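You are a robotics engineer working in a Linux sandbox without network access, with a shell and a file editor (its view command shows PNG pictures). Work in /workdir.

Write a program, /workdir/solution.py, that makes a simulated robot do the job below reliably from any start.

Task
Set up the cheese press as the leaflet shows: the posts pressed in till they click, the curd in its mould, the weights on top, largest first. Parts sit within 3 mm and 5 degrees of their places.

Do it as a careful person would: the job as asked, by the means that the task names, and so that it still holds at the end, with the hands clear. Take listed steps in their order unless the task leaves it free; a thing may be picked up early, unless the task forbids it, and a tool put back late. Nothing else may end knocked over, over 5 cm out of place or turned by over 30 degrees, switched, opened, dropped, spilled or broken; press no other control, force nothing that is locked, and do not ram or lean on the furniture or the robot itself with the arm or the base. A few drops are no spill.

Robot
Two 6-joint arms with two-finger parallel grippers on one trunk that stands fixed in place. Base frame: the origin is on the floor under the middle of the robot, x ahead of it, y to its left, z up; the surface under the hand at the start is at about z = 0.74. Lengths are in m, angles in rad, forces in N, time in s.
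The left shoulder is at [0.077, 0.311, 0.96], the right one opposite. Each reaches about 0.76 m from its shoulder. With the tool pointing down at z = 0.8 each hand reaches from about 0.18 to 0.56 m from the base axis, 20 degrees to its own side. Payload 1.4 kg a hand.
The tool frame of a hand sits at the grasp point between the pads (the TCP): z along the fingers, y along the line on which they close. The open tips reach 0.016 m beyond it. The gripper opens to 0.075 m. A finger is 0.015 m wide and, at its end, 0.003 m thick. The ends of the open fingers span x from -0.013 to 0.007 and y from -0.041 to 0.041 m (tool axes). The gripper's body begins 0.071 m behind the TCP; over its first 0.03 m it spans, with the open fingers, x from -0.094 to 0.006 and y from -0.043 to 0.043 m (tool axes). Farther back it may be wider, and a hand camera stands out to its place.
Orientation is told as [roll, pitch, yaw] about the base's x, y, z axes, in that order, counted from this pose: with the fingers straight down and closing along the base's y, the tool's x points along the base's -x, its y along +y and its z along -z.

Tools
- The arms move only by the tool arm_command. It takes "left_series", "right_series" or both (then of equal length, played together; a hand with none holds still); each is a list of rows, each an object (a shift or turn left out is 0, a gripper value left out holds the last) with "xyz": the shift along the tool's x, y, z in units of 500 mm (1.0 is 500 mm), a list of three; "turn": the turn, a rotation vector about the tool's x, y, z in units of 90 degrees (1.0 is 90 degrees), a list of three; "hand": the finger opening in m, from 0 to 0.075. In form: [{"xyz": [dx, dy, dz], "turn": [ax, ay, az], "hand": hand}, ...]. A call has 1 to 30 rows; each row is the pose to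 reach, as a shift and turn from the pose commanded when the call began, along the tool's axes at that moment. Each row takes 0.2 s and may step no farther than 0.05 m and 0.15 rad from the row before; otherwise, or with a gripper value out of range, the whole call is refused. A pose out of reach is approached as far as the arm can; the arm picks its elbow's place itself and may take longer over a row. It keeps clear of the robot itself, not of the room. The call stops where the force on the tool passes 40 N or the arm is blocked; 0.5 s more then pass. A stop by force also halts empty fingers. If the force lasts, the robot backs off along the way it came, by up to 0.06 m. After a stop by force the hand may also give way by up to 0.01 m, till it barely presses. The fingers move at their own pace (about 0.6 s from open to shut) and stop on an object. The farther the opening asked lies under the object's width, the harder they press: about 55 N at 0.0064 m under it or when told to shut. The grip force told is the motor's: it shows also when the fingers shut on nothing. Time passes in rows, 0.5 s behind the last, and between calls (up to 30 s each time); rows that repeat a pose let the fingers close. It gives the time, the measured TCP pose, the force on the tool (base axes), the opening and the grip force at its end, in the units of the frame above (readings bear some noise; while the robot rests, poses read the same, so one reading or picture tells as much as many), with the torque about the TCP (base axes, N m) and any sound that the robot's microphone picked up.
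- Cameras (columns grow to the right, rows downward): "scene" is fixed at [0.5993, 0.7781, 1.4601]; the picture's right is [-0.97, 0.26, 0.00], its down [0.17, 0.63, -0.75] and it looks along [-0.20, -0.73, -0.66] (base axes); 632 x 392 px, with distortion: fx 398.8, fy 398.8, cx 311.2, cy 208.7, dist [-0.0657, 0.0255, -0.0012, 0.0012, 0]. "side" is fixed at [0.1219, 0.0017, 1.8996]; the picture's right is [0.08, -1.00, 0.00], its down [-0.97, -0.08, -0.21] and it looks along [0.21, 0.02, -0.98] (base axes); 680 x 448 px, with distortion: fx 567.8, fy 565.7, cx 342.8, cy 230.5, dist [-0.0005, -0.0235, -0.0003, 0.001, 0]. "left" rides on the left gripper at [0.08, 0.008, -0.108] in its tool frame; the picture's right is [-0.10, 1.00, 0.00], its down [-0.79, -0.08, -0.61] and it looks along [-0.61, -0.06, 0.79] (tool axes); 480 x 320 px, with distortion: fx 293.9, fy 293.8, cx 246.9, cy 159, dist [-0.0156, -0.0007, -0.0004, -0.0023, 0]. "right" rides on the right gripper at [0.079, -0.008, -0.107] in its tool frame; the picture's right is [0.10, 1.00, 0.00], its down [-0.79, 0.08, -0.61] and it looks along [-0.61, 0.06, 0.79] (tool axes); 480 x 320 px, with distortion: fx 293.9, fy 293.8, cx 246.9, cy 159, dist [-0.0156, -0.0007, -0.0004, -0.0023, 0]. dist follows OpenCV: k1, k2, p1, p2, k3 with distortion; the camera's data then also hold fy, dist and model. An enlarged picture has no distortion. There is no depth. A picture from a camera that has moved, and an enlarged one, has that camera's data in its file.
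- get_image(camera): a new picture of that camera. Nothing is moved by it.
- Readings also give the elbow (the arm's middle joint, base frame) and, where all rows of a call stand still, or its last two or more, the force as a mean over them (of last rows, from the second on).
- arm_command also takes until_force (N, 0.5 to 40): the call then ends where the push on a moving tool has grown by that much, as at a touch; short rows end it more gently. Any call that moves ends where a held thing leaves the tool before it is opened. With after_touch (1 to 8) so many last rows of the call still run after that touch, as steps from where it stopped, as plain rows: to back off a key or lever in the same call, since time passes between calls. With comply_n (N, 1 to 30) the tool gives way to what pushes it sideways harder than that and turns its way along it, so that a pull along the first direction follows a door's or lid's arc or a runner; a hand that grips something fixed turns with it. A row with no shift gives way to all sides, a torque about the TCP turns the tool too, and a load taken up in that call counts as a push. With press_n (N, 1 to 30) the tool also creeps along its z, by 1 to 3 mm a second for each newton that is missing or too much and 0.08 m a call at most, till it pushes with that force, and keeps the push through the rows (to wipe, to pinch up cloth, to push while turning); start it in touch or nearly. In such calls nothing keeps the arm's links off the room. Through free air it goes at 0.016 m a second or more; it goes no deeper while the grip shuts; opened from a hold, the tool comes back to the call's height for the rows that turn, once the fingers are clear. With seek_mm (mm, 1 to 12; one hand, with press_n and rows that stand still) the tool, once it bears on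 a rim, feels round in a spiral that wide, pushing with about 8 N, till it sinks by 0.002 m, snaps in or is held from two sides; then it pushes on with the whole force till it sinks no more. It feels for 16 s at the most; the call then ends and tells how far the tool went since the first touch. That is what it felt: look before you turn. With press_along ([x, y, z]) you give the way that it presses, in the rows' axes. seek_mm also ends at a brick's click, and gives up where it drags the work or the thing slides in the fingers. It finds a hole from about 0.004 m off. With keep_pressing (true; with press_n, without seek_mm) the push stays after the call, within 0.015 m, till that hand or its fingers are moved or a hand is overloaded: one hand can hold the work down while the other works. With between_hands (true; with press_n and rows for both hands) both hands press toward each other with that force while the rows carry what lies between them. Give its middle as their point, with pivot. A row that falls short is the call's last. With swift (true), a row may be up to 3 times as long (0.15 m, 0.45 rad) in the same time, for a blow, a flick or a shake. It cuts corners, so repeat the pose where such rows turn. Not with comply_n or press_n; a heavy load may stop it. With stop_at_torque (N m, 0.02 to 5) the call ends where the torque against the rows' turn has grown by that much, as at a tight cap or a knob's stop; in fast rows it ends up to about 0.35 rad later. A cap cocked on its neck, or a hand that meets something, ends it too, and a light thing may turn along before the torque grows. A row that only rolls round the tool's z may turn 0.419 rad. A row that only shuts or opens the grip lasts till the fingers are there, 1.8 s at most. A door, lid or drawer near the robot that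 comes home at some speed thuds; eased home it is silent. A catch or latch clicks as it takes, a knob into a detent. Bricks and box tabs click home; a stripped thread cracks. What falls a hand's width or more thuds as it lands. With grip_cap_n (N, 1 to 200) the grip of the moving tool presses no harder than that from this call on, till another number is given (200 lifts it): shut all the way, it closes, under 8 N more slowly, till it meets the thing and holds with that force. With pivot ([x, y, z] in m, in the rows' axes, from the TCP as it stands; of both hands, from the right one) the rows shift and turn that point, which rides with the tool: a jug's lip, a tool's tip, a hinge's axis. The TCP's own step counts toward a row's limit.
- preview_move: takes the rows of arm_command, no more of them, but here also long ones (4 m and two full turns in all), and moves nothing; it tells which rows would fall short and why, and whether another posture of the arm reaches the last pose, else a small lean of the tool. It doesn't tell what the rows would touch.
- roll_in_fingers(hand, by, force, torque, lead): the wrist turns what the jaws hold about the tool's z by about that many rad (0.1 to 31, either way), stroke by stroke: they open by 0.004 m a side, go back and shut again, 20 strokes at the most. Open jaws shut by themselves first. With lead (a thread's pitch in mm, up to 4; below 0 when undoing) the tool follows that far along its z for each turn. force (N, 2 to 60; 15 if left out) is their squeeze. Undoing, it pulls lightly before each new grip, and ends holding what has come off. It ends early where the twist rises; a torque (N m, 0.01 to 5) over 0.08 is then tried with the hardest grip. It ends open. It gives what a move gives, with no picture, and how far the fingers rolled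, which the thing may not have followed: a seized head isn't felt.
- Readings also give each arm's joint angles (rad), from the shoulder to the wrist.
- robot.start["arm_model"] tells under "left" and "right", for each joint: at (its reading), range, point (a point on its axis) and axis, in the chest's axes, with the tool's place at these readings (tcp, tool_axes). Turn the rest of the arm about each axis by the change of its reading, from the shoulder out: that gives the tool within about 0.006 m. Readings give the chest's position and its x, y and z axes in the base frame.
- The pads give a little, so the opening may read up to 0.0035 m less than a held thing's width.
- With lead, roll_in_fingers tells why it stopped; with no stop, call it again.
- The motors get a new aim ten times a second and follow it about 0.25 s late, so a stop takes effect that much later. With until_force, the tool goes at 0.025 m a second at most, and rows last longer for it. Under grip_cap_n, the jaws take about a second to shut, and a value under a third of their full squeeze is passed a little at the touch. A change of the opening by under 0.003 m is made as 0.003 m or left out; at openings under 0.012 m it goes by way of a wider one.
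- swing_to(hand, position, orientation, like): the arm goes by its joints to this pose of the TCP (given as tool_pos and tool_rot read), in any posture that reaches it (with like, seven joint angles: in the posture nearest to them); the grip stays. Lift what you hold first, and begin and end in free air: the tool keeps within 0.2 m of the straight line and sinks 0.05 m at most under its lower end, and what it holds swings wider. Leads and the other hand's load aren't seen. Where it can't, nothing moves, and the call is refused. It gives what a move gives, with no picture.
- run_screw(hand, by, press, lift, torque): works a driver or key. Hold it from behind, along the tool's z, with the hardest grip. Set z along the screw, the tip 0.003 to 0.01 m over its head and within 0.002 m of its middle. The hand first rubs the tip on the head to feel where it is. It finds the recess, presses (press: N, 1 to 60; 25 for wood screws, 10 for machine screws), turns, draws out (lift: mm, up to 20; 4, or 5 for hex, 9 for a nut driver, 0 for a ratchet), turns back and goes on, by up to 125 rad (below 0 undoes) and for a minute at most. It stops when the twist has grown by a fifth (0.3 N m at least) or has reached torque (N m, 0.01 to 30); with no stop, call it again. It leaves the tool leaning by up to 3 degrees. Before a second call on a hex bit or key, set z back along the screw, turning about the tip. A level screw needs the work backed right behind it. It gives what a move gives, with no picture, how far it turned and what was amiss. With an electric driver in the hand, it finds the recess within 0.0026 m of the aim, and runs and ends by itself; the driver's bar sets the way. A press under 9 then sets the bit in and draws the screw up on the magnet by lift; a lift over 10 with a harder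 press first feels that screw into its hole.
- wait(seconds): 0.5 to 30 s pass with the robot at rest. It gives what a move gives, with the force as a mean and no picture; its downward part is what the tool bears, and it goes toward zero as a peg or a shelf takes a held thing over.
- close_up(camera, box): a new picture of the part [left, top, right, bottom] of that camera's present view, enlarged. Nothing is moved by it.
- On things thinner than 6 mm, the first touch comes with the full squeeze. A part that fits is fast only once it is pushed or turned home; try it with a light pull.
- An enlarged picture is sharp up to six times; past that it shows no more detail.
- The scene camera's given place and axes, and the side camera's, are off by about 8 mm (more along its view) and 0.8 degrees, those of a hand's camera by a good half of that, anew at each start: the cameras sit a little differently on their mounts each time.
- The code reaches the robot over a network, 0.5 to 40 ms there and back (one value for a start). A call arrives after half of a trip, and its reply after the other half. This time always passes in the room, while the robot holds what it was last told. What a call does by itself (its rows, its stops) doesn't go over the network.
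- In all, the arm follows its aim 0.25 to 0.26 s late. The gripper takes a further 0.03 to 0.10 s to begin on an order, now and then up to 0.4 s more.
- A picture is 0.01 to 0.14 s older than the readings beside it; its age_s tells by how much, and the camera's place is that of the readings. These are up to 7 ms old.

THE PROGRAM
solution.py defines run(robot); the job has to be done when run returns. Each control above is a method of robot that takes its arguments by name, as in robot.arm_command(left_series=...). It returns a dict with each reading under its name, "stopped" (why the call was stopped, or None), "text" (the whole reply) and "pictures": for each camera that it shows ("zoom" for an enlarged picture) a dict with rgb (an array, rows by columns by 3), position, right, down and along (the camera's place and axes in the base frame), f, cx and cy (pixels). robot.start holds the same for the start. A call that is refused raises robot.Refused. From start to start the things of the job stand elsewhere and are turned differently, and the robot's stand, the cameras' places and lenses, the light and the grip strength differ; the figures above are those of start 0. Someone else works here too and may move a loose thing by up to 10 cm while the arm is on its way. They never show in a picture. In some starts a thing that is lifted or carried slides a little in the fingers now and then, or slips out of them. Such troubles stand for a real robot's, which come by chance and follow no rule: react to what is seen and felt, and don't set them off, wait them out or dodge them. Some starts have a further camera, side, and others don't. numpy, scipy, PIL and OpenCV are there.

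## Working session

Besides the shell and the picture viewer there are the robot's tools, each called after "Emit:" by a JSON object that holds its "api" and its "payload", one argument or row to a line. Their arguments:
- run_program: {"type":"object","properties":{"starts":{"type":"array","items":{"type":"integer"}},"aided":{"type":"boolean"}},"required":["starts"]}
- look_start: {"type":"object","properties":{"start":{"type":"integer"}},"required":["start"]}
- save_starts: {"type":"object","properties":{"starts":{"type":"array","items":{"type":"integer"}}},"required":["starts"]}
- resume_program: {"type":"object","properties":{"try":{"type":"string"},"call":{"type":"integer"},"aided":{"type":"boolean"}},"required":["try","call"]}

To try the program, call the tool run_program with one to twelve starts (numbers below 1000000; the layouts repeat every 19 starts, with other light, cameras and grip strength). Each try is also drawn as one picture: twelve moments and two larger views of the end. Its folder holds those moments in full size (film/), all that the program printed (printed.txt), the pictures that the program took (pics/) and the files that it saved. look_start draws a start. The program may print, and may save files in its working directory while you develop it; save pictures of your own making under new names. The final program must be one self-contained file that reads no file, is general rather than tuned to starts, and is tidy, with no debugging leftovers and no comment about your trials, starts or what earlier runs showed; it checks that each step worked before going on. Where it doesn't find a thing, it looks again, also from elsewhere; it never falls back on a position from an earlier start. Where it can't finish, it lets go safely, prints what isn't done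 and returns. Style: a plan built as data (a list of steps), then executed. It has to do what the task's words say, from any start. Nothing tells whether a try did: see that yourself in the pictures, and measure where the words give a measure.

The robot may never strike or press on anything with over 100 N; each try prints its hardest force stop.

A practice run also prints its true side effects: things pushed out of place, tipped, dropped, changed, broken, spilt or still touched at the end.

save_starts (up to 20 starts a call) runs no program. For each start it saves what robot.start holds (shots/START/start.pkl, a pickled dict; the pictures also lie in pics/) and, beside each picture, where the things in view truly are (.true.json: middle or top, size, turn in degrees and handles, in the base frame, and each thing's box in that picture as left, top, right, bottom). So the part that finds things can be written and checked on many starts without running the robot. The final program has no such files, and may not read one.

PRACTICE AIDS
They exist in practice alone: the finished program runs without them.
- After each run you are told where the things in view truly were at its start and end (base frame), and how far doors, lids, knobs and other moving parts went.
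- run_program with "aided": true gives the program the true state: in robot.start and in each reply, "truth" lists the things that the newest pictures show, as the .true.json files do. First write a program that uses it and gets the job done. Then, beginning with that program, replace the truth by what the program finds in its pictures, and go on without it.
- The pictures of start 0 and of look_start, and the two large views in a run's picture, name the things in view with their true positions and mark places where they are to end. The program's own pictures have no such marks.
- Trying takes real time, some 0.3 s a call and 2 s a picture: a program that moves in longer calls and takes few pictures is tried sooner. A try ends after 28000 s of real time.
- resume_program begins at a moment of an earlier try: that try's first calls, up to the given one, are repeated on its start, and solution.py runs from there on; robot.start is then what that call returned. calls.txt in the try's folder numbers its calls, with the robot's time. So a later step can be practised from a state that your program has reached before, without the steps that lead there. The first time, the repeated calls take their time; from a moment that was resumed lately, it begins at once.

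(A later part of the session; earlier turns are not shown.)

```bash
cd /workdir; cat src/f_arm.py src/g_find.py src/h_calibrate.py
```

```text
# ---------------------------------------------------------------- an arm

PICTURE = np.array([480, 320])
OPEN = 0.075


class Arm:
    """Poses that go in and out of an arm are true ones: its readings and commands pass through its calibration."""

    def __init__(self, robot, side):
        self.robot, self.side = robot, side
        self.outward = 1 if side == 'left' else -1
        self.axis = np.array(robot.start['chest position']) + [0.06, 0.3 * self.outward, 0]
        self.errors = np.zeros(7)   # of the joints, see sagged
        self.stand = np.eye(4)      # from where the arm is said to stand to where it does
        self.drift = np.eye(4)      # what pictures near the press have added to the calibration
        self.lead = np.zeros(6)     # how far the joints' commands run ahead to make up for friction and load
        self.held = None            # the thing in the fingers
        self.grip = None            # its pose in the tool frame
        self.sounds = ''
        self.take(robot.start)
        self.aim = self.reading
        self.lens = View(robot.start['pictures'][side])
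        self.told_mount = self.mount = inv(self.reading) @ self.lens.pose

    def take(self, reply):
        self.reply = reply
        axes = Rotation.from_euler('xyz', reply[f'{self.side}_tool_rot']).as_matrix() @ FINGERS_DOWN
        self.reading = pose(reply[f'{self.side}_tool_pos'], axes)
        self.opening = reply[f'{self.side}_gripper_width']
        self.sounds += str(reply.get('heard') or '')
        if self.held:
            self.held.pose = self.tool @ self.grip

    @property
    def tool(self):
        return self.tool_at(backward(self.axis, self.reading))

    @property
    def hand(self):
        return Thing(hand_shape(round(self.opening / MM)), self.tool)

    def tool_at(self, joints):
        return self.drift @ self.stand @ forward(self.axis, sagged(joints, self.errors))[0]

    def joints_for(self, T):
        return sagged(backward(self.axis, inv(self.drift @ self.stand) @ T), -self.errors)

    def leeway(self, T):
        """How far the joint nearest to a limit is from it; below zero where the pose is out of reach."""
        joints = self.joints_for(T)
        return np.minimum(joints - JOINT_RANGE[:, 0], JOINT_RANGE[:, 1] - joints).min(-1)

    def bearing(self, place):
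        return np.arctan2(place[..., 1] - self.axis[1], place[..., 0] - self.axis[0])

    def station(self, radius, bearing, roll, tilt, height=0.98):
        """A pose about the shoulder. Bearing and roll are in degrees toward the arm's own side."""
        bearing, roll = self.outward * bearing * DEG, self.outward * roll * DEG
        place = self.axis * [1, 1, 0] + [radius * np.cos(bearing), radius * np.sin(bearing), height]
        return pose(place, pointing(bearing + roll, tilt * DEG))

    def viewpoint(self, target, distance, heading, tilt):
        """The tool's pose that has the target in the part of the picture that is free of the fingers."""
        ray = self.mount[:3, :3] @ [0, -0.21, 0.978]
        axes = pointing(heading, tilt)
        back = self.mount[:3, 3] + np.multiply.outer(distance, ray)
        return pose(target - (axes @ back[..., None])[..., 0], axes)

    def play(self, rows, **options):
        """Send rows. Tell whether they could be reached; a stop is a trouble."""
        self.take(self.robot.arm_command(**{f'{self.side}_series': rows}, **options))
        stopped = self.reply['stopped']
        if not stopped and not any('out of reach' in key for key in self.reply):
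            return True
        self.aim, self.lead = self.reading, np.zeros(6)
        if stopped and 'left the tool' in stopped:
            self.held = None
            raise Trouble(f'it slipped out of the {self.side} hand')
        if stopped:
            raise Stopped(f'the {self.side} arm was stopped')
        return False

    def follow(self, aims):
        for begin in range(0, len(aims), 30):
            steps = inv(self.aim) @ aims[begin:begin + 30]
            turns = Rotation.from_matrix(steps[:, :3, :3]).as_rotvec()
            if not self.play([{'xyz': (step[:3, 3] / 0.5).tolist(), 'turn': (turned / (np.pi / 2)).tolist()}
                              for step, turned in zip(steps, turns)]):
                raise Trouble(f'a pose was out of the {self.side} arm\'s reach')
            self.aim = self.aim @ steps[-1]

    def move(self, *goals, pace=1.0, rows=2):
        """Go through the goals: straight where the tool hardly turns, else by the joints."""
        aims = [self.aim]
        for goal in goals:
            start, end = aims[-1], forward(self.axis, np.clip(self.joints_for(goal) + self.lead, *JOINT_RANGE.T))[0]
            probe = self.between(start, end, np.linspace(0, 1, 13))
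            hops = np.array([gap(b, a) for a, b in zip(probe, probe[1:])])
            swept = np.abs(np.diff(backward(self.axis, probe), axis=0)).max()
            length = 12 * max(norm(hops[:, :3]).max() / 0.04, norm(hops[:, 3:]).max() / 0.12, swept / 0.14) / pace
            for count in itertools.count(rows):
                speeds = np.minimum(0.3 * np.minimum(np.arange(1, count + 1), np.arange(count, 0, -1)), 1)
                if speeds.sum() >= length:
                    break
            aims.extend(self.between(start, end, np.cumsum(speeds) / speeds.sum()))
        self.follow(np.array(aims[1:]))

    def between(self, start, end, shares):
        change = gap(end, start)
        if norm(change[3:]) < 0.15 and norm(change[:2]) < 0.06:
            steps = np.outer(shares, change)
            return pose(start[:3, 3] + steps[:, :3], turn(steps[:, 3:]) @ start[:3, :3])
        start, end = backward(self.axis, start), backward(self.axis, end)
        return forward(self.axis, start + np.outer(shares, end - start))[0]

    def miss(self, goal):
        """The shift and turn that the foot of what is held, or else the tool, lacks of its goal."""
        point = pose(self.grip[:3, 3] if self.held else 0 * Z)
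        return gap(goal @ point, self.tool @ point)

    def correct(self, goal, miss):
        """Lead the joints so as to make up for most of a miss. Small turns are left to friction."""
        point = pose(self.grip[:3, 3] if self.held else 0 * Z)
        change = 0.8 * np.r_[miss[:3], miss[3:] * max(0, 1 - 0.5 * DEG / (norm(miss[3:]) + 1e-9))]
        self.lead = self.lead + self.joints_for(nudged(goal @ point, change) @ inv(point)) - self.joints_for(goal)

    def settle(self, goal, sideways, upward, tries):
        """Go to a goal and correct till the readings are within the tolerances; give the miss that is left."""
        while True:
            self.move(goal, pace=0.5, rows=3)
            miss, tries = self.miss(goal), tries - 1
            if not tries or (norm(miss[:2]) < sideways and abs(miss[2]) < upward and norm(miss[3:]) < 1.3 * DEG):
                return miss
            self.correct(goal, miss)

    def set_fingers(self, opening, **options):
        self.play([{'hand': float(np.clip(opening, 0, OPEN))}] + [{}] * 3, **options)

    def look(self, points=None):
        """A picture from the hand's camera: all of its view, or enlarged to hold the points."""
        middle, size = PICTURE / 2, 1.0
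        if points is not None:
            self.lens.pose = self.tool @ self.mount
            pixels = np.clip(self.lens.project(points), 0, PICTURE)
            size = np.clip(((np.ptp(pixels, axis=0) + 24) / PICTURE).max(), 0.25, 1)
            middle = np.clip((pixels.min(0) + pixels.max(0)) / 2, size * PICTURE / 2, PICTURE - size * PICTURE / 2)
        frame = np.r_[middle - size * PICTURE / 2, middle + size * PICTURE / 2].round().astype(int)
        view = View(self.robot.close_up(camera=self.side, box=frame.tolist())['pictures']['zoom'])
        view.joints = backward(self.axis, view.pose @ inv(self.told_mount))
        view.hand = self.hand.shape
        return self.locate(view)

    def locate(self, view):
        view.pose, view.mount = self.tool_at(view.joints) @ self.mount, self.mount
        return view


# ---------------------------------------------------------------- finding things

def peaks(image, apart, count, least):
    """The pixels (column, row) of an image's highest local maxima."""
    rows, columns = np.nonzero((image >= cv2.dilate(image, np.ones((apart, apart)))) & (image > least))
    return np.c_[columns, rows][np.argsort(-image[rows, columns])[:count]]


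def holes_in_wood(view):
    """The pixels of small dark spots in light wood."""
    tones = cv2.GaussianBlur(view.tones, (0, 0), 1.2)
    width = int(view.focal / 26) * 2 + 1
    around = cv2.morphologyEx(tones, cv2.MORPH_CLOSE, cv2.getStructuringElement(cv2.MORPH_ELLIPSE, (width, width)))
    wooden = around[..., 0] > 1.05 * around[..., 2]
    depth = cv2.GaussianBlur(1 - tones[..., 1] / around[..., 1], (0, 0), width / 10)
    return peaks(depth * wooden, width, 25, 0.1).astype(float)


def hole_patterns(view, height, level):
    """Rough poses of a slab of this height whose top, at this level, would have three or four of its holes on spots."""
    spots = view.on_level(holes_in_wood(view), level)[:, :2] @ [1, 1j]
    holes = np.array(HOLES) @ [1, 1j] * MM
    found = {}
    for first, second in itertools.permutations(spots, 2):
        stretch = (second - first) / (holes[1] - holes[0])
        if not 0.8 < abs(stretch) < 1.25:
            continue
        misses = np.abs(first + (holes - holes[0])[:, None] * stretch - spots)
        hit = misses.min(1) < 0.03
        if hit.sum() >= 3:
            chosen = misses.argmin(1)[hit]
            spin, middle = np.polyfit(holes[hit], spots[chosen], 1)
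            T = pose([middle.real, middle.imag, level - height], about(Z, np.angle(spin)))
            found[frozenset(chosen)] = np.minimum(misses.min(1), 0.02).sum(), T
    return [T for _, T in sorted(found.values(), key=by_score)]


CELL = 2.5 * MM
GRID = np.stack(np.meshgrid(np.arange(0.14, 0.78, CELL), np.arange(-0.68, 0.72, CELL)), -1)


def on_grid(level):
    return np.dstack([GRID, np.full(GRID.shape[:2], level)])


def shifted(image, shift):
    """An image of the grid whose cells show what lies this far from them."""
    matrix = np.c_[np.eye(2), -np.asarray(shift) / CELL]
    return cv2.warpAffine(image, matrix, image.shape[1::-1])


def in_sight(view, level, others):
    """Which cells of the grid a view sees at a level, judged on a coarser grid."""
    coarse = on_grid(level)[::4, ::4]
    seen = view.sees(coarse.reshape(-1, 3), others).reshape(coarse.shape[:2])
    return cv2.resize(seen.astype(np.float32), GRID.shape[1::-1], interpolation=cv2.INTER_NEAREST)


def likeness(tones, shape):
    """How much each of these tones is the colour of a shape, from 0 to 1."""
    colour, tolerance = np.array(COLOURS[shape], np.float32)
    red, green, blue = np.moveaxis(tones, -1, 0)
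    features = np.stack([green, np.log(red / green), np.log(blue / green)], -1)
    return 1 / (1 + (((features - colour) / tolerance) ** 2).sum(-1) / 2) ** 2


def colour_match(thing, views, others):
    """The likeness of the pixels that a thing covers."""
    points = apply(thing.pose, thing.shape.skin * [0.6, 0.6, 0.7] + Z * 0.15 * thing.shape.height)
    if thing.shape is FOLLOWER:
        points = apply(thing.pose, circle(0.017, 0.005, 24)[0])
    others = [other for other in others if other is not thing]
    tones = [view.sample(view.tones, view.project(points)[None])[0][view.sees(points, others)] for view in views]
    tones = np.concatenate(tones)
    return np.median(likeness(tones, thing.shape)) if len(tones) else 0


def round_spots(shape, views, others, level):
    """Places where the views show a patch of a shape's colour at this level, ringed by edges at about its radius."""
    radius, total, weight = shape.radius, 0, 0.3
    disc = cv2.getStructuringElement(cv2.MORPH_ELLIPSE, (int(0.7 * radius / CELL) * 2 + 1,) * 2)
    play = cv2.getStructuringElement(cv2.MORPH_ELLIPSE, (5, 5))
    for view in views:
        seen = in_sight(view, level, others)
        tones = view.sample(view.tones, view.project(on_grid(level)))
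        gx, gy = (cv2.Sobel(tones, -1, *order, scale=1 / 8) for order in ((1, 0), (0, 1)))
        ring = 0
        for x, y, _ in circle(1, 0, 16)[0][:8]:
            edge = np.maximum(norm(gx * x + gy * y) - norm(gx * y - gy * x), 0)
            edge = cv2.dilate(edge / (edge + 4), play) * seen
            ring = ring + (shifted(edge, (radius * x, radius * y)) + shifted(edge, (-radius * x, -radius * y))) / 16
        patch = cv2.filter2D(likeness(tones, shape) * seen, -1, disc / disc.sum())
        share = cv2.blur(seen, (int(2 * radius / CELL),) * 2) ** 2 / (1 + (norm(GRID - view.place[:2]) / 0.3) ** 4)
        total, weight = total + share * patch * ring ** 2, weight + share
    score = cv2.GaussianBlur(total / weight, (0, 0), 1.2)
    return [GRID[row, column] for column, row in peaks(score, int(radius / CELL) * 2 + 1, 5, 0.01)]


def best_views(views, thing, others, count=4):
    """The views that show most of a thing."""
    shown = [len(outline(thing, view, others)[0]) for view in views]
    return [views[i] for i in np.argsort(shown)[::-1][:count] if shown[i] >= 20]


def fit_from(starts, shape, views, others, shift, reach, enough=0.88):
    """Fit a shape from each of some poses; give the best quality and its thing. Standing upright counts for more."""
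    best = 0, None
    for start in starts:
        thing, copies = Thing(shape, start), [copy.copy(view) for view in views]
        play = [Freedom([view], view.pose, spread(1, 0.15)) for view in copies[1:]]
        match = fit([thing], copies, [loose(thing, shift, 7)] + play, others, reach)
        best = max(best, (match.quality(thing) - 0.04 * (lean(thing.pose) > 5 * DEG), thing), key=by_score)
        if best[0] > enough:
            break
    return best


def leanings(T, shape, angle, count=6):
    """A pose set upright, and then leant by an angle to all sides, about the shape's middle."""
    middle = apply(T, shape.middle)
    return [pose(middle, turn(way * angle)) @ pose(-shape.middle) for way in [0 * Z, *circle(1, 0, count)[0]]]


def find_round(shapes, views, others):
    """Round parts of one colour that stand or lean somewhere on the table."""
    level, candidates = BOARD - 0.003, []
    for shape in shapes:
        for spot in round_spots(shape, views, others, level + (0.007 if shape is FOLLOWER else shape.height)):
            guess = Thing(shape, pose([*spot, level]))
            chosen = best_views(views, guess, others)
            if not chosen or overlaps(guess, others):
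                continue
            quality, thing = fit_from(leanings(guess.pose, shape, 15 * DEG), shape, chosen, others, (6, 6, 4), 5 * MM)
            if quality > 0.55 and abs(thing.middle[2] - guess.middle[2]) < 0.014:
                candidates.append((quality * colour_match(thing, chosen, others) ** 0.25, thing))
                if candidates[-1][0] > 0.8 and len(shapes) == 1:
                    break
    found = {}
    for score, thing in sorted(candidates, key=by_score, reverse=True):
        if score > 0.4 and thing.shape not in found and not overlaps(thing, found.values()):
            found[thing.shape] = thing
    return found


def overlaps(thing, others):
    return any(other.shape.distance(apply(inv(other.pose), thing.middle)) < 0.5 * min(thing.shape.radius, 0.02)
               for other in others if other is not PLATFORM)


def rod_support(views, others, level, way):
    """For each cell of the grid: how well the views show the two sides of a post whose middle is there."""
    middles, total, weight = on_grid(level), 0, 0.5
    for view in views:
        smooth = cv2.GaussianBlur(view.tones, (0, 0), 1.0)
        gx, gy = (cv2.Sobel(smooth, -1, *order, scale=1 / 8) for order in ((1, 0), (0, 1)))
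        across = np.cross(middles - view.place, way)
        across *= POST.radius / norm(across)[..., None]
        along = view.project(middles + 0.01 * way) - view.project(middles)
        tx, ty = np.moveaxis(along / (norm(along)[..., None] + 1e-9), -1, 0)[..., None].astype(np.float32)
        for distance in np.linspace(-0.045, 0.045, 5):
            centres = middles + distance * way
            seen = shifted(in_sight(view, centres[0, 0, 2], others), distance * way[:2])
            for side in (-1, 1):
                pixels = view.project(centres + side * across)
                x, y = view.sample(gx, pixels), view.sample(gy, pixels)
                edge = np.maximum(norm(x * ty - y * tx) - 3 * norm(x * tx + y * ty), 0)
                total, weight = total + seen * edge / (edge + 3) / 10, weight + seen / 10
    return cv2.GaussianBlur((total / weight).astype(np.float32), (0, 0), 0.8)


def find_rack(views, others):
    """The rack and its four posts."""
    support = rod_support(views, others, BOARD + 0.08, Z)
    holes = np.c_[RACK_HOLES, np.zeros(4)] * MM
    headings = np.arange(-14, 15) * DEG
    scores = np.array([sum(shifted(support, (about(Z, heading) @ hole)[:2]) for hole in holes) for heading in headings])
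    for column, row in peaks(scores.max(0), 11, 4, 0.3):
        rack = Thing(RACK, pose([*GRID[row, column], BOARD], about(Z, headings[scores[:, row, column].argmax()])))
        posts = [Thing(POST, rack.pose @ pose(hole)) for hole in holes]
        chosen = [copy.copy(view) for view in best_views(views, posts[1], others, 5)]
        freedoms = [Freedom([rack] + posts, rack.pose, spread((5, 5, 3), (0.5, 0.5, 2)))]
        freedoms += [Freedom([view], view.pose, spread(1, 0.15)) for view in chosen]
        match = fit(posts, chosen, freedoms, others + [rack], 3 * MM)
        if min(match.quality(post) for post in posts) > 0.5:
            return rack, posts
    return None


def find_plate(views, others):
    slab = PLATE.members[0][0]
    best = 0.6, None
    for view in views:
        for T in hole_patterns(view, slab.height, BOARD + slab.height)[:3]:
            chosen = best_views(views, Thing(PLATE, T), others)
            if chosen and not any(norm(other.place[:2] - T[:2, 3]) < 0.08 for other in others if other.shape is BASE):
                best = max(best, fit_from([T], PLATE, chosen, others, 6, 6 * MM), key=by_score)
        if best[0] > 0.85:
            break
    return best[1]


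# ---------------------------------------------------------------- calibration

# How far off an arm's joints, its camera's mount and its stand are likely to be.
ARM_DOUBT = np.r_[np.array([0.3, 0.7, 0.8, 2.5, 2.5, 2.5, 0.3]) * DEG, spread(3.5, 0.35),
                  spread((10, 5, 3), (0.6, 0.9, 0.4))]


@dataclass
class Sighting:
    """Where a camera was seen to be: in the base's frame, or in the tool's frame if there are no joint angles."""
    arm: Arm
    joints: np.ndarray
    camera: np.ndarray
    whitening: np.ndarray


def whitening(information, slop):
    return np.linalg.cholesky(inv(4 * inv(information) + np.diag(slop ** 2))).T


def sight_base(arm, view, expected):
    """Measure a camera's pose against the base, which is looked for as expected and then by its holes."""
    guesses = hole_patterns(view, BASE.height, TABLE + BASE.height)[:5]
    if expected is not None:
        guesses = [expected] + [T if T[:3, 0] @ expected[:3, 0] > 0 else T @ pose(axes=about(Z, np.pi)) for T in guesses]
    for guess, reach in itertools.product(guesses, (6 * MM, 14 * MM)):
        base = Thing(BASE, guess)
        base.pose = pose(slide(base, view, reach=2 * reach)) @ base.pose
        fit([base], [view], [loose(base, 15, 3)], [PLATFORM], reach)
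        match = fit([base], [view], [Freedom([view], view.pose, spread(30, 5))], [PLATFORM], 1.5 * MM)
        camera = inv(base.pose) @ view.pose
        arm.locate(view)
        if match.quality(base) > 0.72 and match.count(base)[0] > 70:
            return Sighting(arm, view.joints, camera, whitening(match.information, spread(0.6, 0.08)))
    return None


def sight_fingers(arm, views):
    """Measure a camera's pose against its own open fingers, in a blend of views that blurs all else."""
    view = copy.copy(views[0])
    view.tones, view.pose, view.hand = np.mean([view.tones for view in views], axis=0), arm.mount, None
    fingers = Thing(OPEN_FINGERS, np.eye(4))
    view.pose = pose(-slide(fingers, view, reach=8 * MM)) @ view.pose
    match = fit([fingers], [view], [Freedom([view], view.pose, spread(10, 0.5))], reach=2 * MM)
    if match.quality(fingers) < 0.6:
        return None
    return Sighting(arm, None, view.pose, whitening(match.information, spread(0.3, 0.05)))


def calibrate(arms, sightings):
    """Set the arms' joint errors and camera mounts so that they agree with the sightings; give the base's pose."""
    def adopt(values):
        for arm, own in zip(arms, values[3:].reshape(len(arms), -1)):
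            arm.errors, arm.mount = own[:7], nudged(arm.told_mount, own[7:13])
            arm.stand = nudged(pose(arm.axis), own[13:]) @ pose(-arm.axis)
        return pose([*values[:2], TABLE], about(Z, values[2]))

    def misses(values):
        base, cameras = adopt(values), []
        for arm in arms:
            joints = np.reshape([s.joints for s in sightings if s.arm is arm and s.joints is not None], (-1, 6))
            tools = iter(inv(base) @ arm.tool_at(joints) if len(joints) else ())
            cameras += [(s, arm.mount if s.joints is None else next(tools) @ arm.mount) for s in sightings if s.arm is arm]
        offs = np.array([inv(s.camera) @ camera for s, camera in cameras])
        offs = np.c_[offs[:, :3, 3], Rotation.from_matrix(offs[:, :3, :3]).as_rotvec()]
        seen = np.array([s.whitening @ off for (s, _), off in zip(cameras, offs)])
        return np.r_[(seen / (1 + (norm(seen)[:, None] / 6) ** 2) ** 0.25).ravel(), values[3:] / doubts[3:]]

    some = sightings[0]
    base = some.arm.tool_at(some.joints) @ some.arm.mount @ inv(some.camera)
    doubts = np.r_[0.01, 0.01, 0.03, np.tile(ARM_DOUBT, len(arms))]
    start = np.concatenate([[*base[:2, 3], np.arctan2(base[1, 0], base[0, 0])]]
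                           + [np.r_[arm.errors, gap(arm.mount, arm.told_mount),
                                    gap(arm.stand @ pose(arm.axis), pose(arm.axis))] for arm in arms])
    return adopt(least_squares(misses, start, x_scale=doubts, ftol=1e-4, max_nfev=30).x)
```

```bash
cd /workdir; cat src/i_plan.py; cat devlog.py fake.py
```

```text
# ---------------------------------------------------------------- room to move

FLOOR = Thing(box((-200, 1200), (-1000, 1000), (700, BOARD / MM)), np.eye(4))
FAR = 0.06
LEVERS = np.array([1, 1, 1, 0.12, 0.12, 0.12])  # from a shift and a turn to the way that the hand sweeps


def clearance(centres, radii, obstacles):
    """For each set of balls: how near it comes to the obstacles, up to FAR."""
    gaps = np.full(centres.shape[:-1], FAR)
    radii = np.broadcast_to(radii, gaps.shape)
    for thing in obstacles:
        close = norm(centres - thing.middle) - radii < thing.shape.size + FAR
        if close.any():
            distances = thing.shape.distance(apply(inv(thing.pose), centres[close]))
            gaps[close] = np.minimum(gaps[close], distances - radii[close])
    return gaps.min(-1)


def limbs(arm, tools):
    """Coarse balls round the upper arm, the forearm, the wrist and the hand: their centres and radii."""
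    chain = forward(arm.axis, arm.joints_for(tools))[1]
    shares = np.linspace(0, 1, 6)[:, None]
    links = [chain[..., [i], :] * (1 - shares) + chain[..., [i + 1], :] * shares for i in (0, 1)]
    hand = np.array([(-44, 0, -166, 45), (-44, 0, -100, 65), (-25, 0, -35, 55), (80, 0, -114, 30)]) * MM
    return np.concatenate(links + [apply(tools, hand[:, :3])], -2), np.r_[[0.055] * 6, [0.045] * 6, hand[:, 3]]


def elbow_room(arm, tools, other=None, other_tool=None):
    """For each pose: how near the hand comes to its own upper arm, and the whole arm to the other one."""
    centres, radii = limbs(arm, tools)
    parts = apply(tools, np.array([(86, 0, -114), (0, 0, 0), (-20, 0, -86)]) * MM)
    room = (norm(parts[..., None, :] - centres[..., None, :6, :]) - 0.075).min((-1, -2))
    if other:
        theirs, their_radii = limbs(other, other.tool if other_tool is None else other_tool)
        room = np.minimum(room, (norm(centres[..., None, :] - theirs) - radii[:, None] - their_radii).min((-1, -2)))
    return room


def hand_room(tools, opening, obstacles, touched=(), load=None):
    """For each pose: the room round the hand and the points that it carries. The fingertips may come close
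    to the things that are touched."""
    balls = hand_balls(round(opening / MM))
    centres, tips = apply(tools, balls[:, :3]), balls[:, 2] > -0.03
    room = np.minimum(clearance(centres, balls[:, 3], obstacles), clearance(centres, balls[:, 3] - 9 * MM * tips, touched))
    return room if load is None else np.minimum(room, clearance(apply(tools, load), 0, obstacles))


def above(arm, T, level):
    """A pose raised to a level, and drawn toward the shoulder as far as the arm needs."""
    inward = np.r_[arm.axis[:2] - T[:2, 3], 0] / norm(arm.axis[:2] - T[:2, 3])
    tools = pose(np.outer(np.arange(0, 0.15, 0.01), inward)) @ raised(T, max(level - T[2, 3], 0))
    return tools[(arm.leeway(tools) > 0.03).argmax()]


def path_to(arm, goal, obstacles, other, wanted=0.03):
    """The poses to go through so that the arm and what it holds come to a goal with room to spare."""
    load = apply(arm.grip, arm.held.shape.skin) if arm.held else None
    obstacles = [thing for thing in obstacles if thing is not arm.held]

    def room(tools):
        free = np.minimum(hand_room(tools, arm.opening, obstacles, load=load), elbow_room(arm, tools, other) + 0.01)
        return np.where(arm.leeway(tools) > -0.01, free, -1)

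    def shortfall(route):
        stops = [start] + route
        tools = np.vstack([arm.between(a, b, np.linspace(0, 1, 3 + int(norm(gap(a, b) * LEVERS) / 0.02)))
                           for a, b in zip(stops, stops[1:])])
        needed = np.min([own + 0.15 * norm(tools[:, :3, 3] - T[:3, 3]) for T, own in zip((start, goal), ends)], axis=0)
        return (np.minimum(needed - 2 * MM, wanted) - room(tools)).max()

    def routes():
        yield [goal]
        levels = np.arange(min(start[2, 3], goal[2, 3]) + 0.03, 1.12, 0.03)
        for level in levels:
            yield [above(arm, T, level) for T in (start, goal) if T[2, 3] < level] + [goal]
        for level, share, radius in itertools.product(levels[::2], (0.5, 0.25, 0.75), (0.3, 0.22, 0.38)):
            bearing = arm.bearing(start[:3, 3]) * (1 - share) + arm.bearing(goal[:3, 3]) * share
            via = arm.station(radius, arm.outward * bearing / DEG, 0, 15, level)
            yield [above(arm, start, level), via, above(arm, goal, level), goal]

    start = arm.tool
    ends = room(np.array([start, goal]))
    best = np.inf, None
    for route in routes():
        best = min(best, (shortfall(route), route), key=by_score)
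        if best[0] <= 0:
            break
    if best[0] > 0.6 * wanted:
        raise Trouble(f'the {arm.side} arm finds no free way')
    return best[1]


def vantages(arm, target, distance, heading, tilt, obstacles, other, other_tool=None):
    """Free poses from which a camera has a target in view, those nearest to the one asked for first."""
    farther, turned, tilted = (grid.ravel() for grid in np.meshgrid(
        np.arange(-0.06, 0.15, 0.02), np.arange(-90, 91, 15) * DEG, np.arange(-30, 36, 5) * DEG))
    tools = arm.viewpoint(target, distance + farther, heading + turned, tilt + tilted)
    tools = tools[np.argsort(np.hypot(farther / 0.03, np.hypot(turned / (25 * DEG), tilted / (10 * DEG))))]
    tools = tools[arm.leeway(tools) > 0.06][:400]
    if len(tools):
        tools = tools[(hand_room(tools, OPEN, obstacles) > 0.035) & (elbow_room(arm, tools) > 0.025)
                      & (elbow_room(arm, tools, other, other_tool) > 0.025)]
    return tools


# ---------------------------------------------------------------- grasps

@dataclass
class Hold:
    """How a part is taken, in millimetres: the point at a depth along the tool's z lies at one of the heights
    on the part and at one of the offsets from its axis."""
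    width: float
    opening: float
    force: float
    depth: float
    heights: tuple
    offsets: tuple = (0,)

    @property
    def release(self):
        return min(self.width + 12, 75)

    def tools(self, tilts):
        """The tool's poses in the part's frame."""
        choices = list(itertools.product(tilts, self.heights, self.offsets))
        axes = pointing(0.0, np.array([tilt for tilt, _, _ in choices]))
        anchors = np.array([(0, offset, height) for _, height, offset in choices])
        return pose((anchors - self.depth * axes[..., 2]) * MM, axes)


HOLDS = {DISH: Hold(2.5, 17, 30, 10, (17,), (-46.2, 46.2)), MOULD: Hold(59, 75, 14, 2, (44,)),
         CURD: Hold(50, 68, 2.5, 9, (29,)), FOLLOWER: Hold(16, 32, 25, 9, (20,)), PUSHER: Hold(40, 58, 25, 7, (24,)),
         POST: Hold(14, 32, 200, 0, (80, 95, 110)), PLATE: Hold(14, 36, 200, 0, (60, 75)),
         LARGE: Hold(58, 75, 200, 6, (18,)), MIDDLE: Hold(50, 70, 200, 6, (18,)), SMALL: Hold(42, 62, 200, 6, (18,))}
SPINS = pose(axes=about(Z, np.arange(48) * np.pi / 24))


def rate(arm, frame, tools, rises, opening, obstacles, touched):
    """How good it is, up to 1, to hold a part at a frame by each of the tool's poses under each spin,
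    and to move up from there by each of the rises."""
    poses = np.array([raised(frame, rise) @ SPINS @ tools[:, None] for rise in rises])
    obstacles = [thing for thing in obstacles if thing not in touched]
    scores = np.minimum(arm.leeway(poses).min(0) / 0.2, 1)
    for level in poses:
        kept = scores > 0
        if kept.any():
            room = np.minimum(hand_room(level[kept], opening, obstacles, touched), elbow_room(arm, level[kept]))
            scores[kept] = np.minimum(scores[kept], room / 0.012)
    return scores - 0.04 * np.abs(arm.joints_for(poses[0])[..., 4:]).sum(-1)


@dataclass
class Site:
    """Where a part is to be let go, from how high it comes down there, and what it is set on or in."""
    pose: np.ndarray
    rise: float
    hosts: list
    aligned: bool = False  # it fits only as the pose is turned, or half a turn from that

    def rate(self, arm, part, tools, obstacles):
        """The scores of the tool's poses under each spin."""
        others = [thing for thing in obstacles if thing is not part]
        touched = [thing for thing in self.hosts if thing is not part] + [Thing(part.shape, self.pose)]
        return rate(arm, self.pose, tools, (0, self.rise), HOLDS[part.shape].release * MM, others, touched)


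@dataclass
class Grasp:
    score: float
    arm: Arm
    tool: np.ndarray  # in the part's frame


def plan_grasp(arm, part, site, obstacles):
    """The best way for an arm to take a part and to set it on a site."""
    hold = HOLDS[part.shape]
    tools = hold.tools(np.arange(-35, 56, 5) * DEG)
    taking = rate(arm, part.pose, tools, (0, 0.025, 0.055), hold.opening * MM, obstacles, [FLOOR, part, *site.hosts])
    setting = site.rate(arm, part, tools, obstacles)
    if site.aligned:
        setting = np.maximum(setting, np.roll(setting, len(SPINS) // 2, axis=1))
    else:
        setting = setting.max(1, keepdims=True)
    awkward = 0.15 * np.abs(np.arcsin(tools[:, 0, 2]) - 12 * DEG) + 3 * np.maximum(tools[:, 2, 3] - 0.08, 0)
    scores = np.minimum(taking, setting) + 0.1 * (taking + setting - 2) - awkward[:, None]
    choice, spin = np.unravel_index(scores.argmax(), scores.shape)
    return Grasp(scores.max(), arm, SPINS[spin] @ tools[choice])


def plan_spin(arm, site, obstacles):
    """The best spin of the part that an arm holds on a site, and its score."""
    tool = inv(arm.grip)
    scores = site.rate(arm, arm.held, tool[None], obstacles)[0]
    choices = (0, len(SPINS) // 2) if site.aligned else range(len(SPINS))
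    best = max(choices, key=scores.__getitem__)
    return SPINS[best], scores[best]


import pickle as _pickle, time as _time, traceback as _tb
_L = open('notes.txt', 'w')
def _say(*a): print(*a, file=_L, flush=True)
np.set_printoptions(precision=1, suppress=True, linewidth=200)
class Logged:
    def __init__(s, robot):
        s._r = robot; s.start = robot.start; s.Refused = robot.Refused; s.calls = []
    def __getattr__(s, name):
        f = getattr(s._r, name)
        def call(**kw):
            try: r = f(**kw)
            except s.Refused as e:
                s.calls.append((name, kw, {'refused': str(e)})); raise
            d = dict(r)
            if d.get('pictures'): d['pictures'] = {k: {a: b for a, b in p.items() if a != 'rgb'} for k, p in d['pictures'].items()}
            s.calls.append((name, kw, d))
            odd = {k: v for k, v in d.items() if name != 'close_up' and v and not k.startswith(('left_', 'right_', 'chest', 'text', 'pictures', 'truth')) and k != 't' and 'joints allow' not in k}
            if odd: _say('   #%d' % len(s.calls), {k: str(v)[:110] for k, v in odd.items() if not k.startswith('stopped in')})
            return r
        return call
_K = np.array([1e3] * 3 + [57.3] * 3)
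def _note(self, kind, *a):
    n = '#%d' % len(self.arms[0].robot.calls)
    if kind == 'spot': _say(n, 'spot q %.2f c %.2f' % (a[0], a[3]), (a[2].middle - a[1].middle) * 1e3, 'lean %.1f z %.1f' % (lean(a[2].pose) / DEG, a[2].place[2] * 1e3))
    elif kind == 'closed': _say(n, 'closed %.1f mm %.1f N' % (a[0].opening * 1e3, a[0].reply[a[0].side + '_finger_force']))
    elif kind == 'grasp': _say(n, 'grasp', a[0].arm.side, 'score %.2f tilt %.0f h %.0f' % (a[0].score, np.degrees(np.arcsin(a[0].tool[2, 0])) * -1, a[0].tool[2, 3] * 1e3))
    elif kind == 'grip':
        g = gap(inv(a[0].tool) @ a[2].pose, a[0].grip) * _K
        if norm(g) > 3 or a[1] < 0.7: _say(n, 'grip q %.2f' % a[1], g, 'slid %.1f open %.1f' % (a[3] * 1e3, a[0].opening * 1e3))
    elif kind == 'measure':
        arm, step, m, things, views, hand = a; part = things[0]
        _say(n, 'meas' if arm.held else 'insp', ' '.join('%d/%d' % tuple(m.count(t, [v])) for t in things for v in views), 'hand', (gap(hand.pose, arm.tool) * _K)[:3],
             'off', (part.place - self.seat(step)[:3, 3]) * 1e3, 'lean %.1f' % (lean(part.pose) / DEG))
    elif kind == 'settled': _say(n, 'settled', a[0][:3] * 1e3)
    elif kind in ('down', 'wiggled'): _say(n, kind, (apply(a[0].tool, a[0].grip[:3, 3]) - self.seat(a[1])[:3, 3]) * 1e3, 'F', np.array(a[0].reply[a[0].side + '_force']))
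    elif kind == 'pressing':
        r = a[0].reply; q = backward(a[0].axis, a[0].reading); W = np.r_[r[a[0].side + '_force'], r[a[0].side + '_wrist_torque']]
        _say(n, kind, a[0].miss(a[1]) * _K, 'W', W, 'lag', ((backward(a[0].axis, a[0].aim) - q) * 1e3).round(), 'tau', -jacobian(a[0].axis, q).T @ W)
    elif kind == 'step': _say(n, '=====', type(a[0]).__name__, a[0].part)
    elif kind == 'learnt':
        _say(' '.join('%s %s/%.0f' % (k, (t.middle * 1e3).round().astype(int), lean(t.pose) / DEG) for k, t in self.things.items()))
    else: _say(n, kind, *[x for x in a if isinstance(x, (str, float, int, np.ndarray))])
Workplace.note = _note
_run = run
def run(robot):
    r = Logged(robot); t = _time.time(); c = _time.process_time()
    try: _run(r)
    except Exception: print('CRASH', _tb.format_exc()[-200:]); _say(_tb.format_exc())
    finally:
        print('calls', len(r.calls), 'real', round(_time.time() - t), 'cpu', round(_time.process_time() - c))
        _pickle.dump({'start': r.start, 'calls': r.calls}, open('log.pkl', 'wb'))
# offline smoke test: a robot with perfect joints and black pictures, true things put in by hand
from tplan import *
import core
core.print=lambda *a:None
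class Fake:
    class Refused(Exception): pass
    def __init__(s,start):
        s.start=start;s.state=dict(start);s.state['stopped']=None;s.calls=[];s.T={};s.rows=0
        for k in('left','right'): s.T[k]=pose(start[k+'_tool_pos'],Rotation.from_euler('xyz',start[k+'_tool_rot']).as_matrix()@FINGERS_DOWN)
        s.M={k:inv(s.T[k])@View(start['pictures'][k]).pose for k in s.T}
    def arm_command(s,**kw):
        s.calls.append(kw)
        for k in s.T:
            T0=s.T[k]
            for r in kw.get(k+'_series',[]):
                T=T0@pose(np.array(r.get('xyz',[0,0,0]))*.5,turn(np.array(r.get('turn',[0.,0,0]))*np.pi/2));g=gap(T,s.T[k]);s.rows+=1
                assert norm(g[:3])<=0.05 and norm(g[3:])<=0.15,g
                s.T[k]=T
                if 'hand' in r: s.state[k+'_gripper_width']=r['hand'] or s.width
            s.state[k+'_tool_pos']=s.T[k][:3,3];s.state[k+'_tool_rot']=Rotation.from_matrix(s.T[k][:3,:3]@FINGERS_DOWN).as_euler('xyz')
        return dict(s.state)
    def close_up(s,camera,box):
        s.calls.append(box);C=s.T[camera]@s.M[camera];z=480/(box[2]-box[0])
        return {'pictures':{'zoom':dict(rgb=np.zeros((320,480,3),np.uint8),f=294*z,cx=(247-box[0])*z,cy=(159-box[1])*z,position=C[:3,3],right=C[:3,0],down=C[:3,1],along=C[:3,2])}}
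def one(s):
    r=Fake(pickle.load(open(f'shots/{s}/start.pkl','rb')));P=Worker(r);W=world(s);t=time.time();o=[]
    for a in P.arms: a.move(a.station(*REST))
    P.things={{'large':'large weight','middle':'middle weight','small':'small weight'}.get(k,k) if 'post' not in k else f'post {int(k[4])+1}':v for k,v in W.items()}
    far=max(W['rack'].place[0],W['base'].place[0])/MM+45
    P.fixtures.append(Thing(Convex([(x,y,z) for y in(-300,300) for x,z in((far,740),(far+135,1010),(far+400,1010),(far+400,740))]),np.eye(4)))
    P.spot=lambda *a:True;P.check_grip=lambda *a:None;P.measure=lambda *a:1
    def note(k,*a):
        if k=='pressing': a[0].sounds='snap'
        if k=='spin' and a[0]<0.5: o.append(f'{step.part} spin {a[0]:.1f}')
        if k=='closed' and a[0].side!=('left' if step.part[:4] not in('plat','larg','midd','smal') else 'right'): o.append(f'{step.part} by {a[0].side}')
        if k in('trouble','staged'): o.append(f'{step.part} {k} {a[0] if a else ""}')
    P.note=note
    holes=sorted(HOLES,key=lambda h:-norm(apply(W['base'].pose,np.r_[h,0]*MM)-P.arms[0].axis))
    for step in leaflet_steps(holes):
        r.width=HOLDS[P.things[step.part].shape].width*MM
        try: P.do(step)
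        except Trouble as e: o.append(f'FAIL {e}');break
    return f'{s} {list(dict.fromkeys(o))} calls {len(r.calls)} t {time.time()-t:.0f}'
if __name__=='__main__':
    with mp.Pool(2) as P:
        for l in P.imap(one,eval(sys.argv[1])): print(l,flush=True)
```

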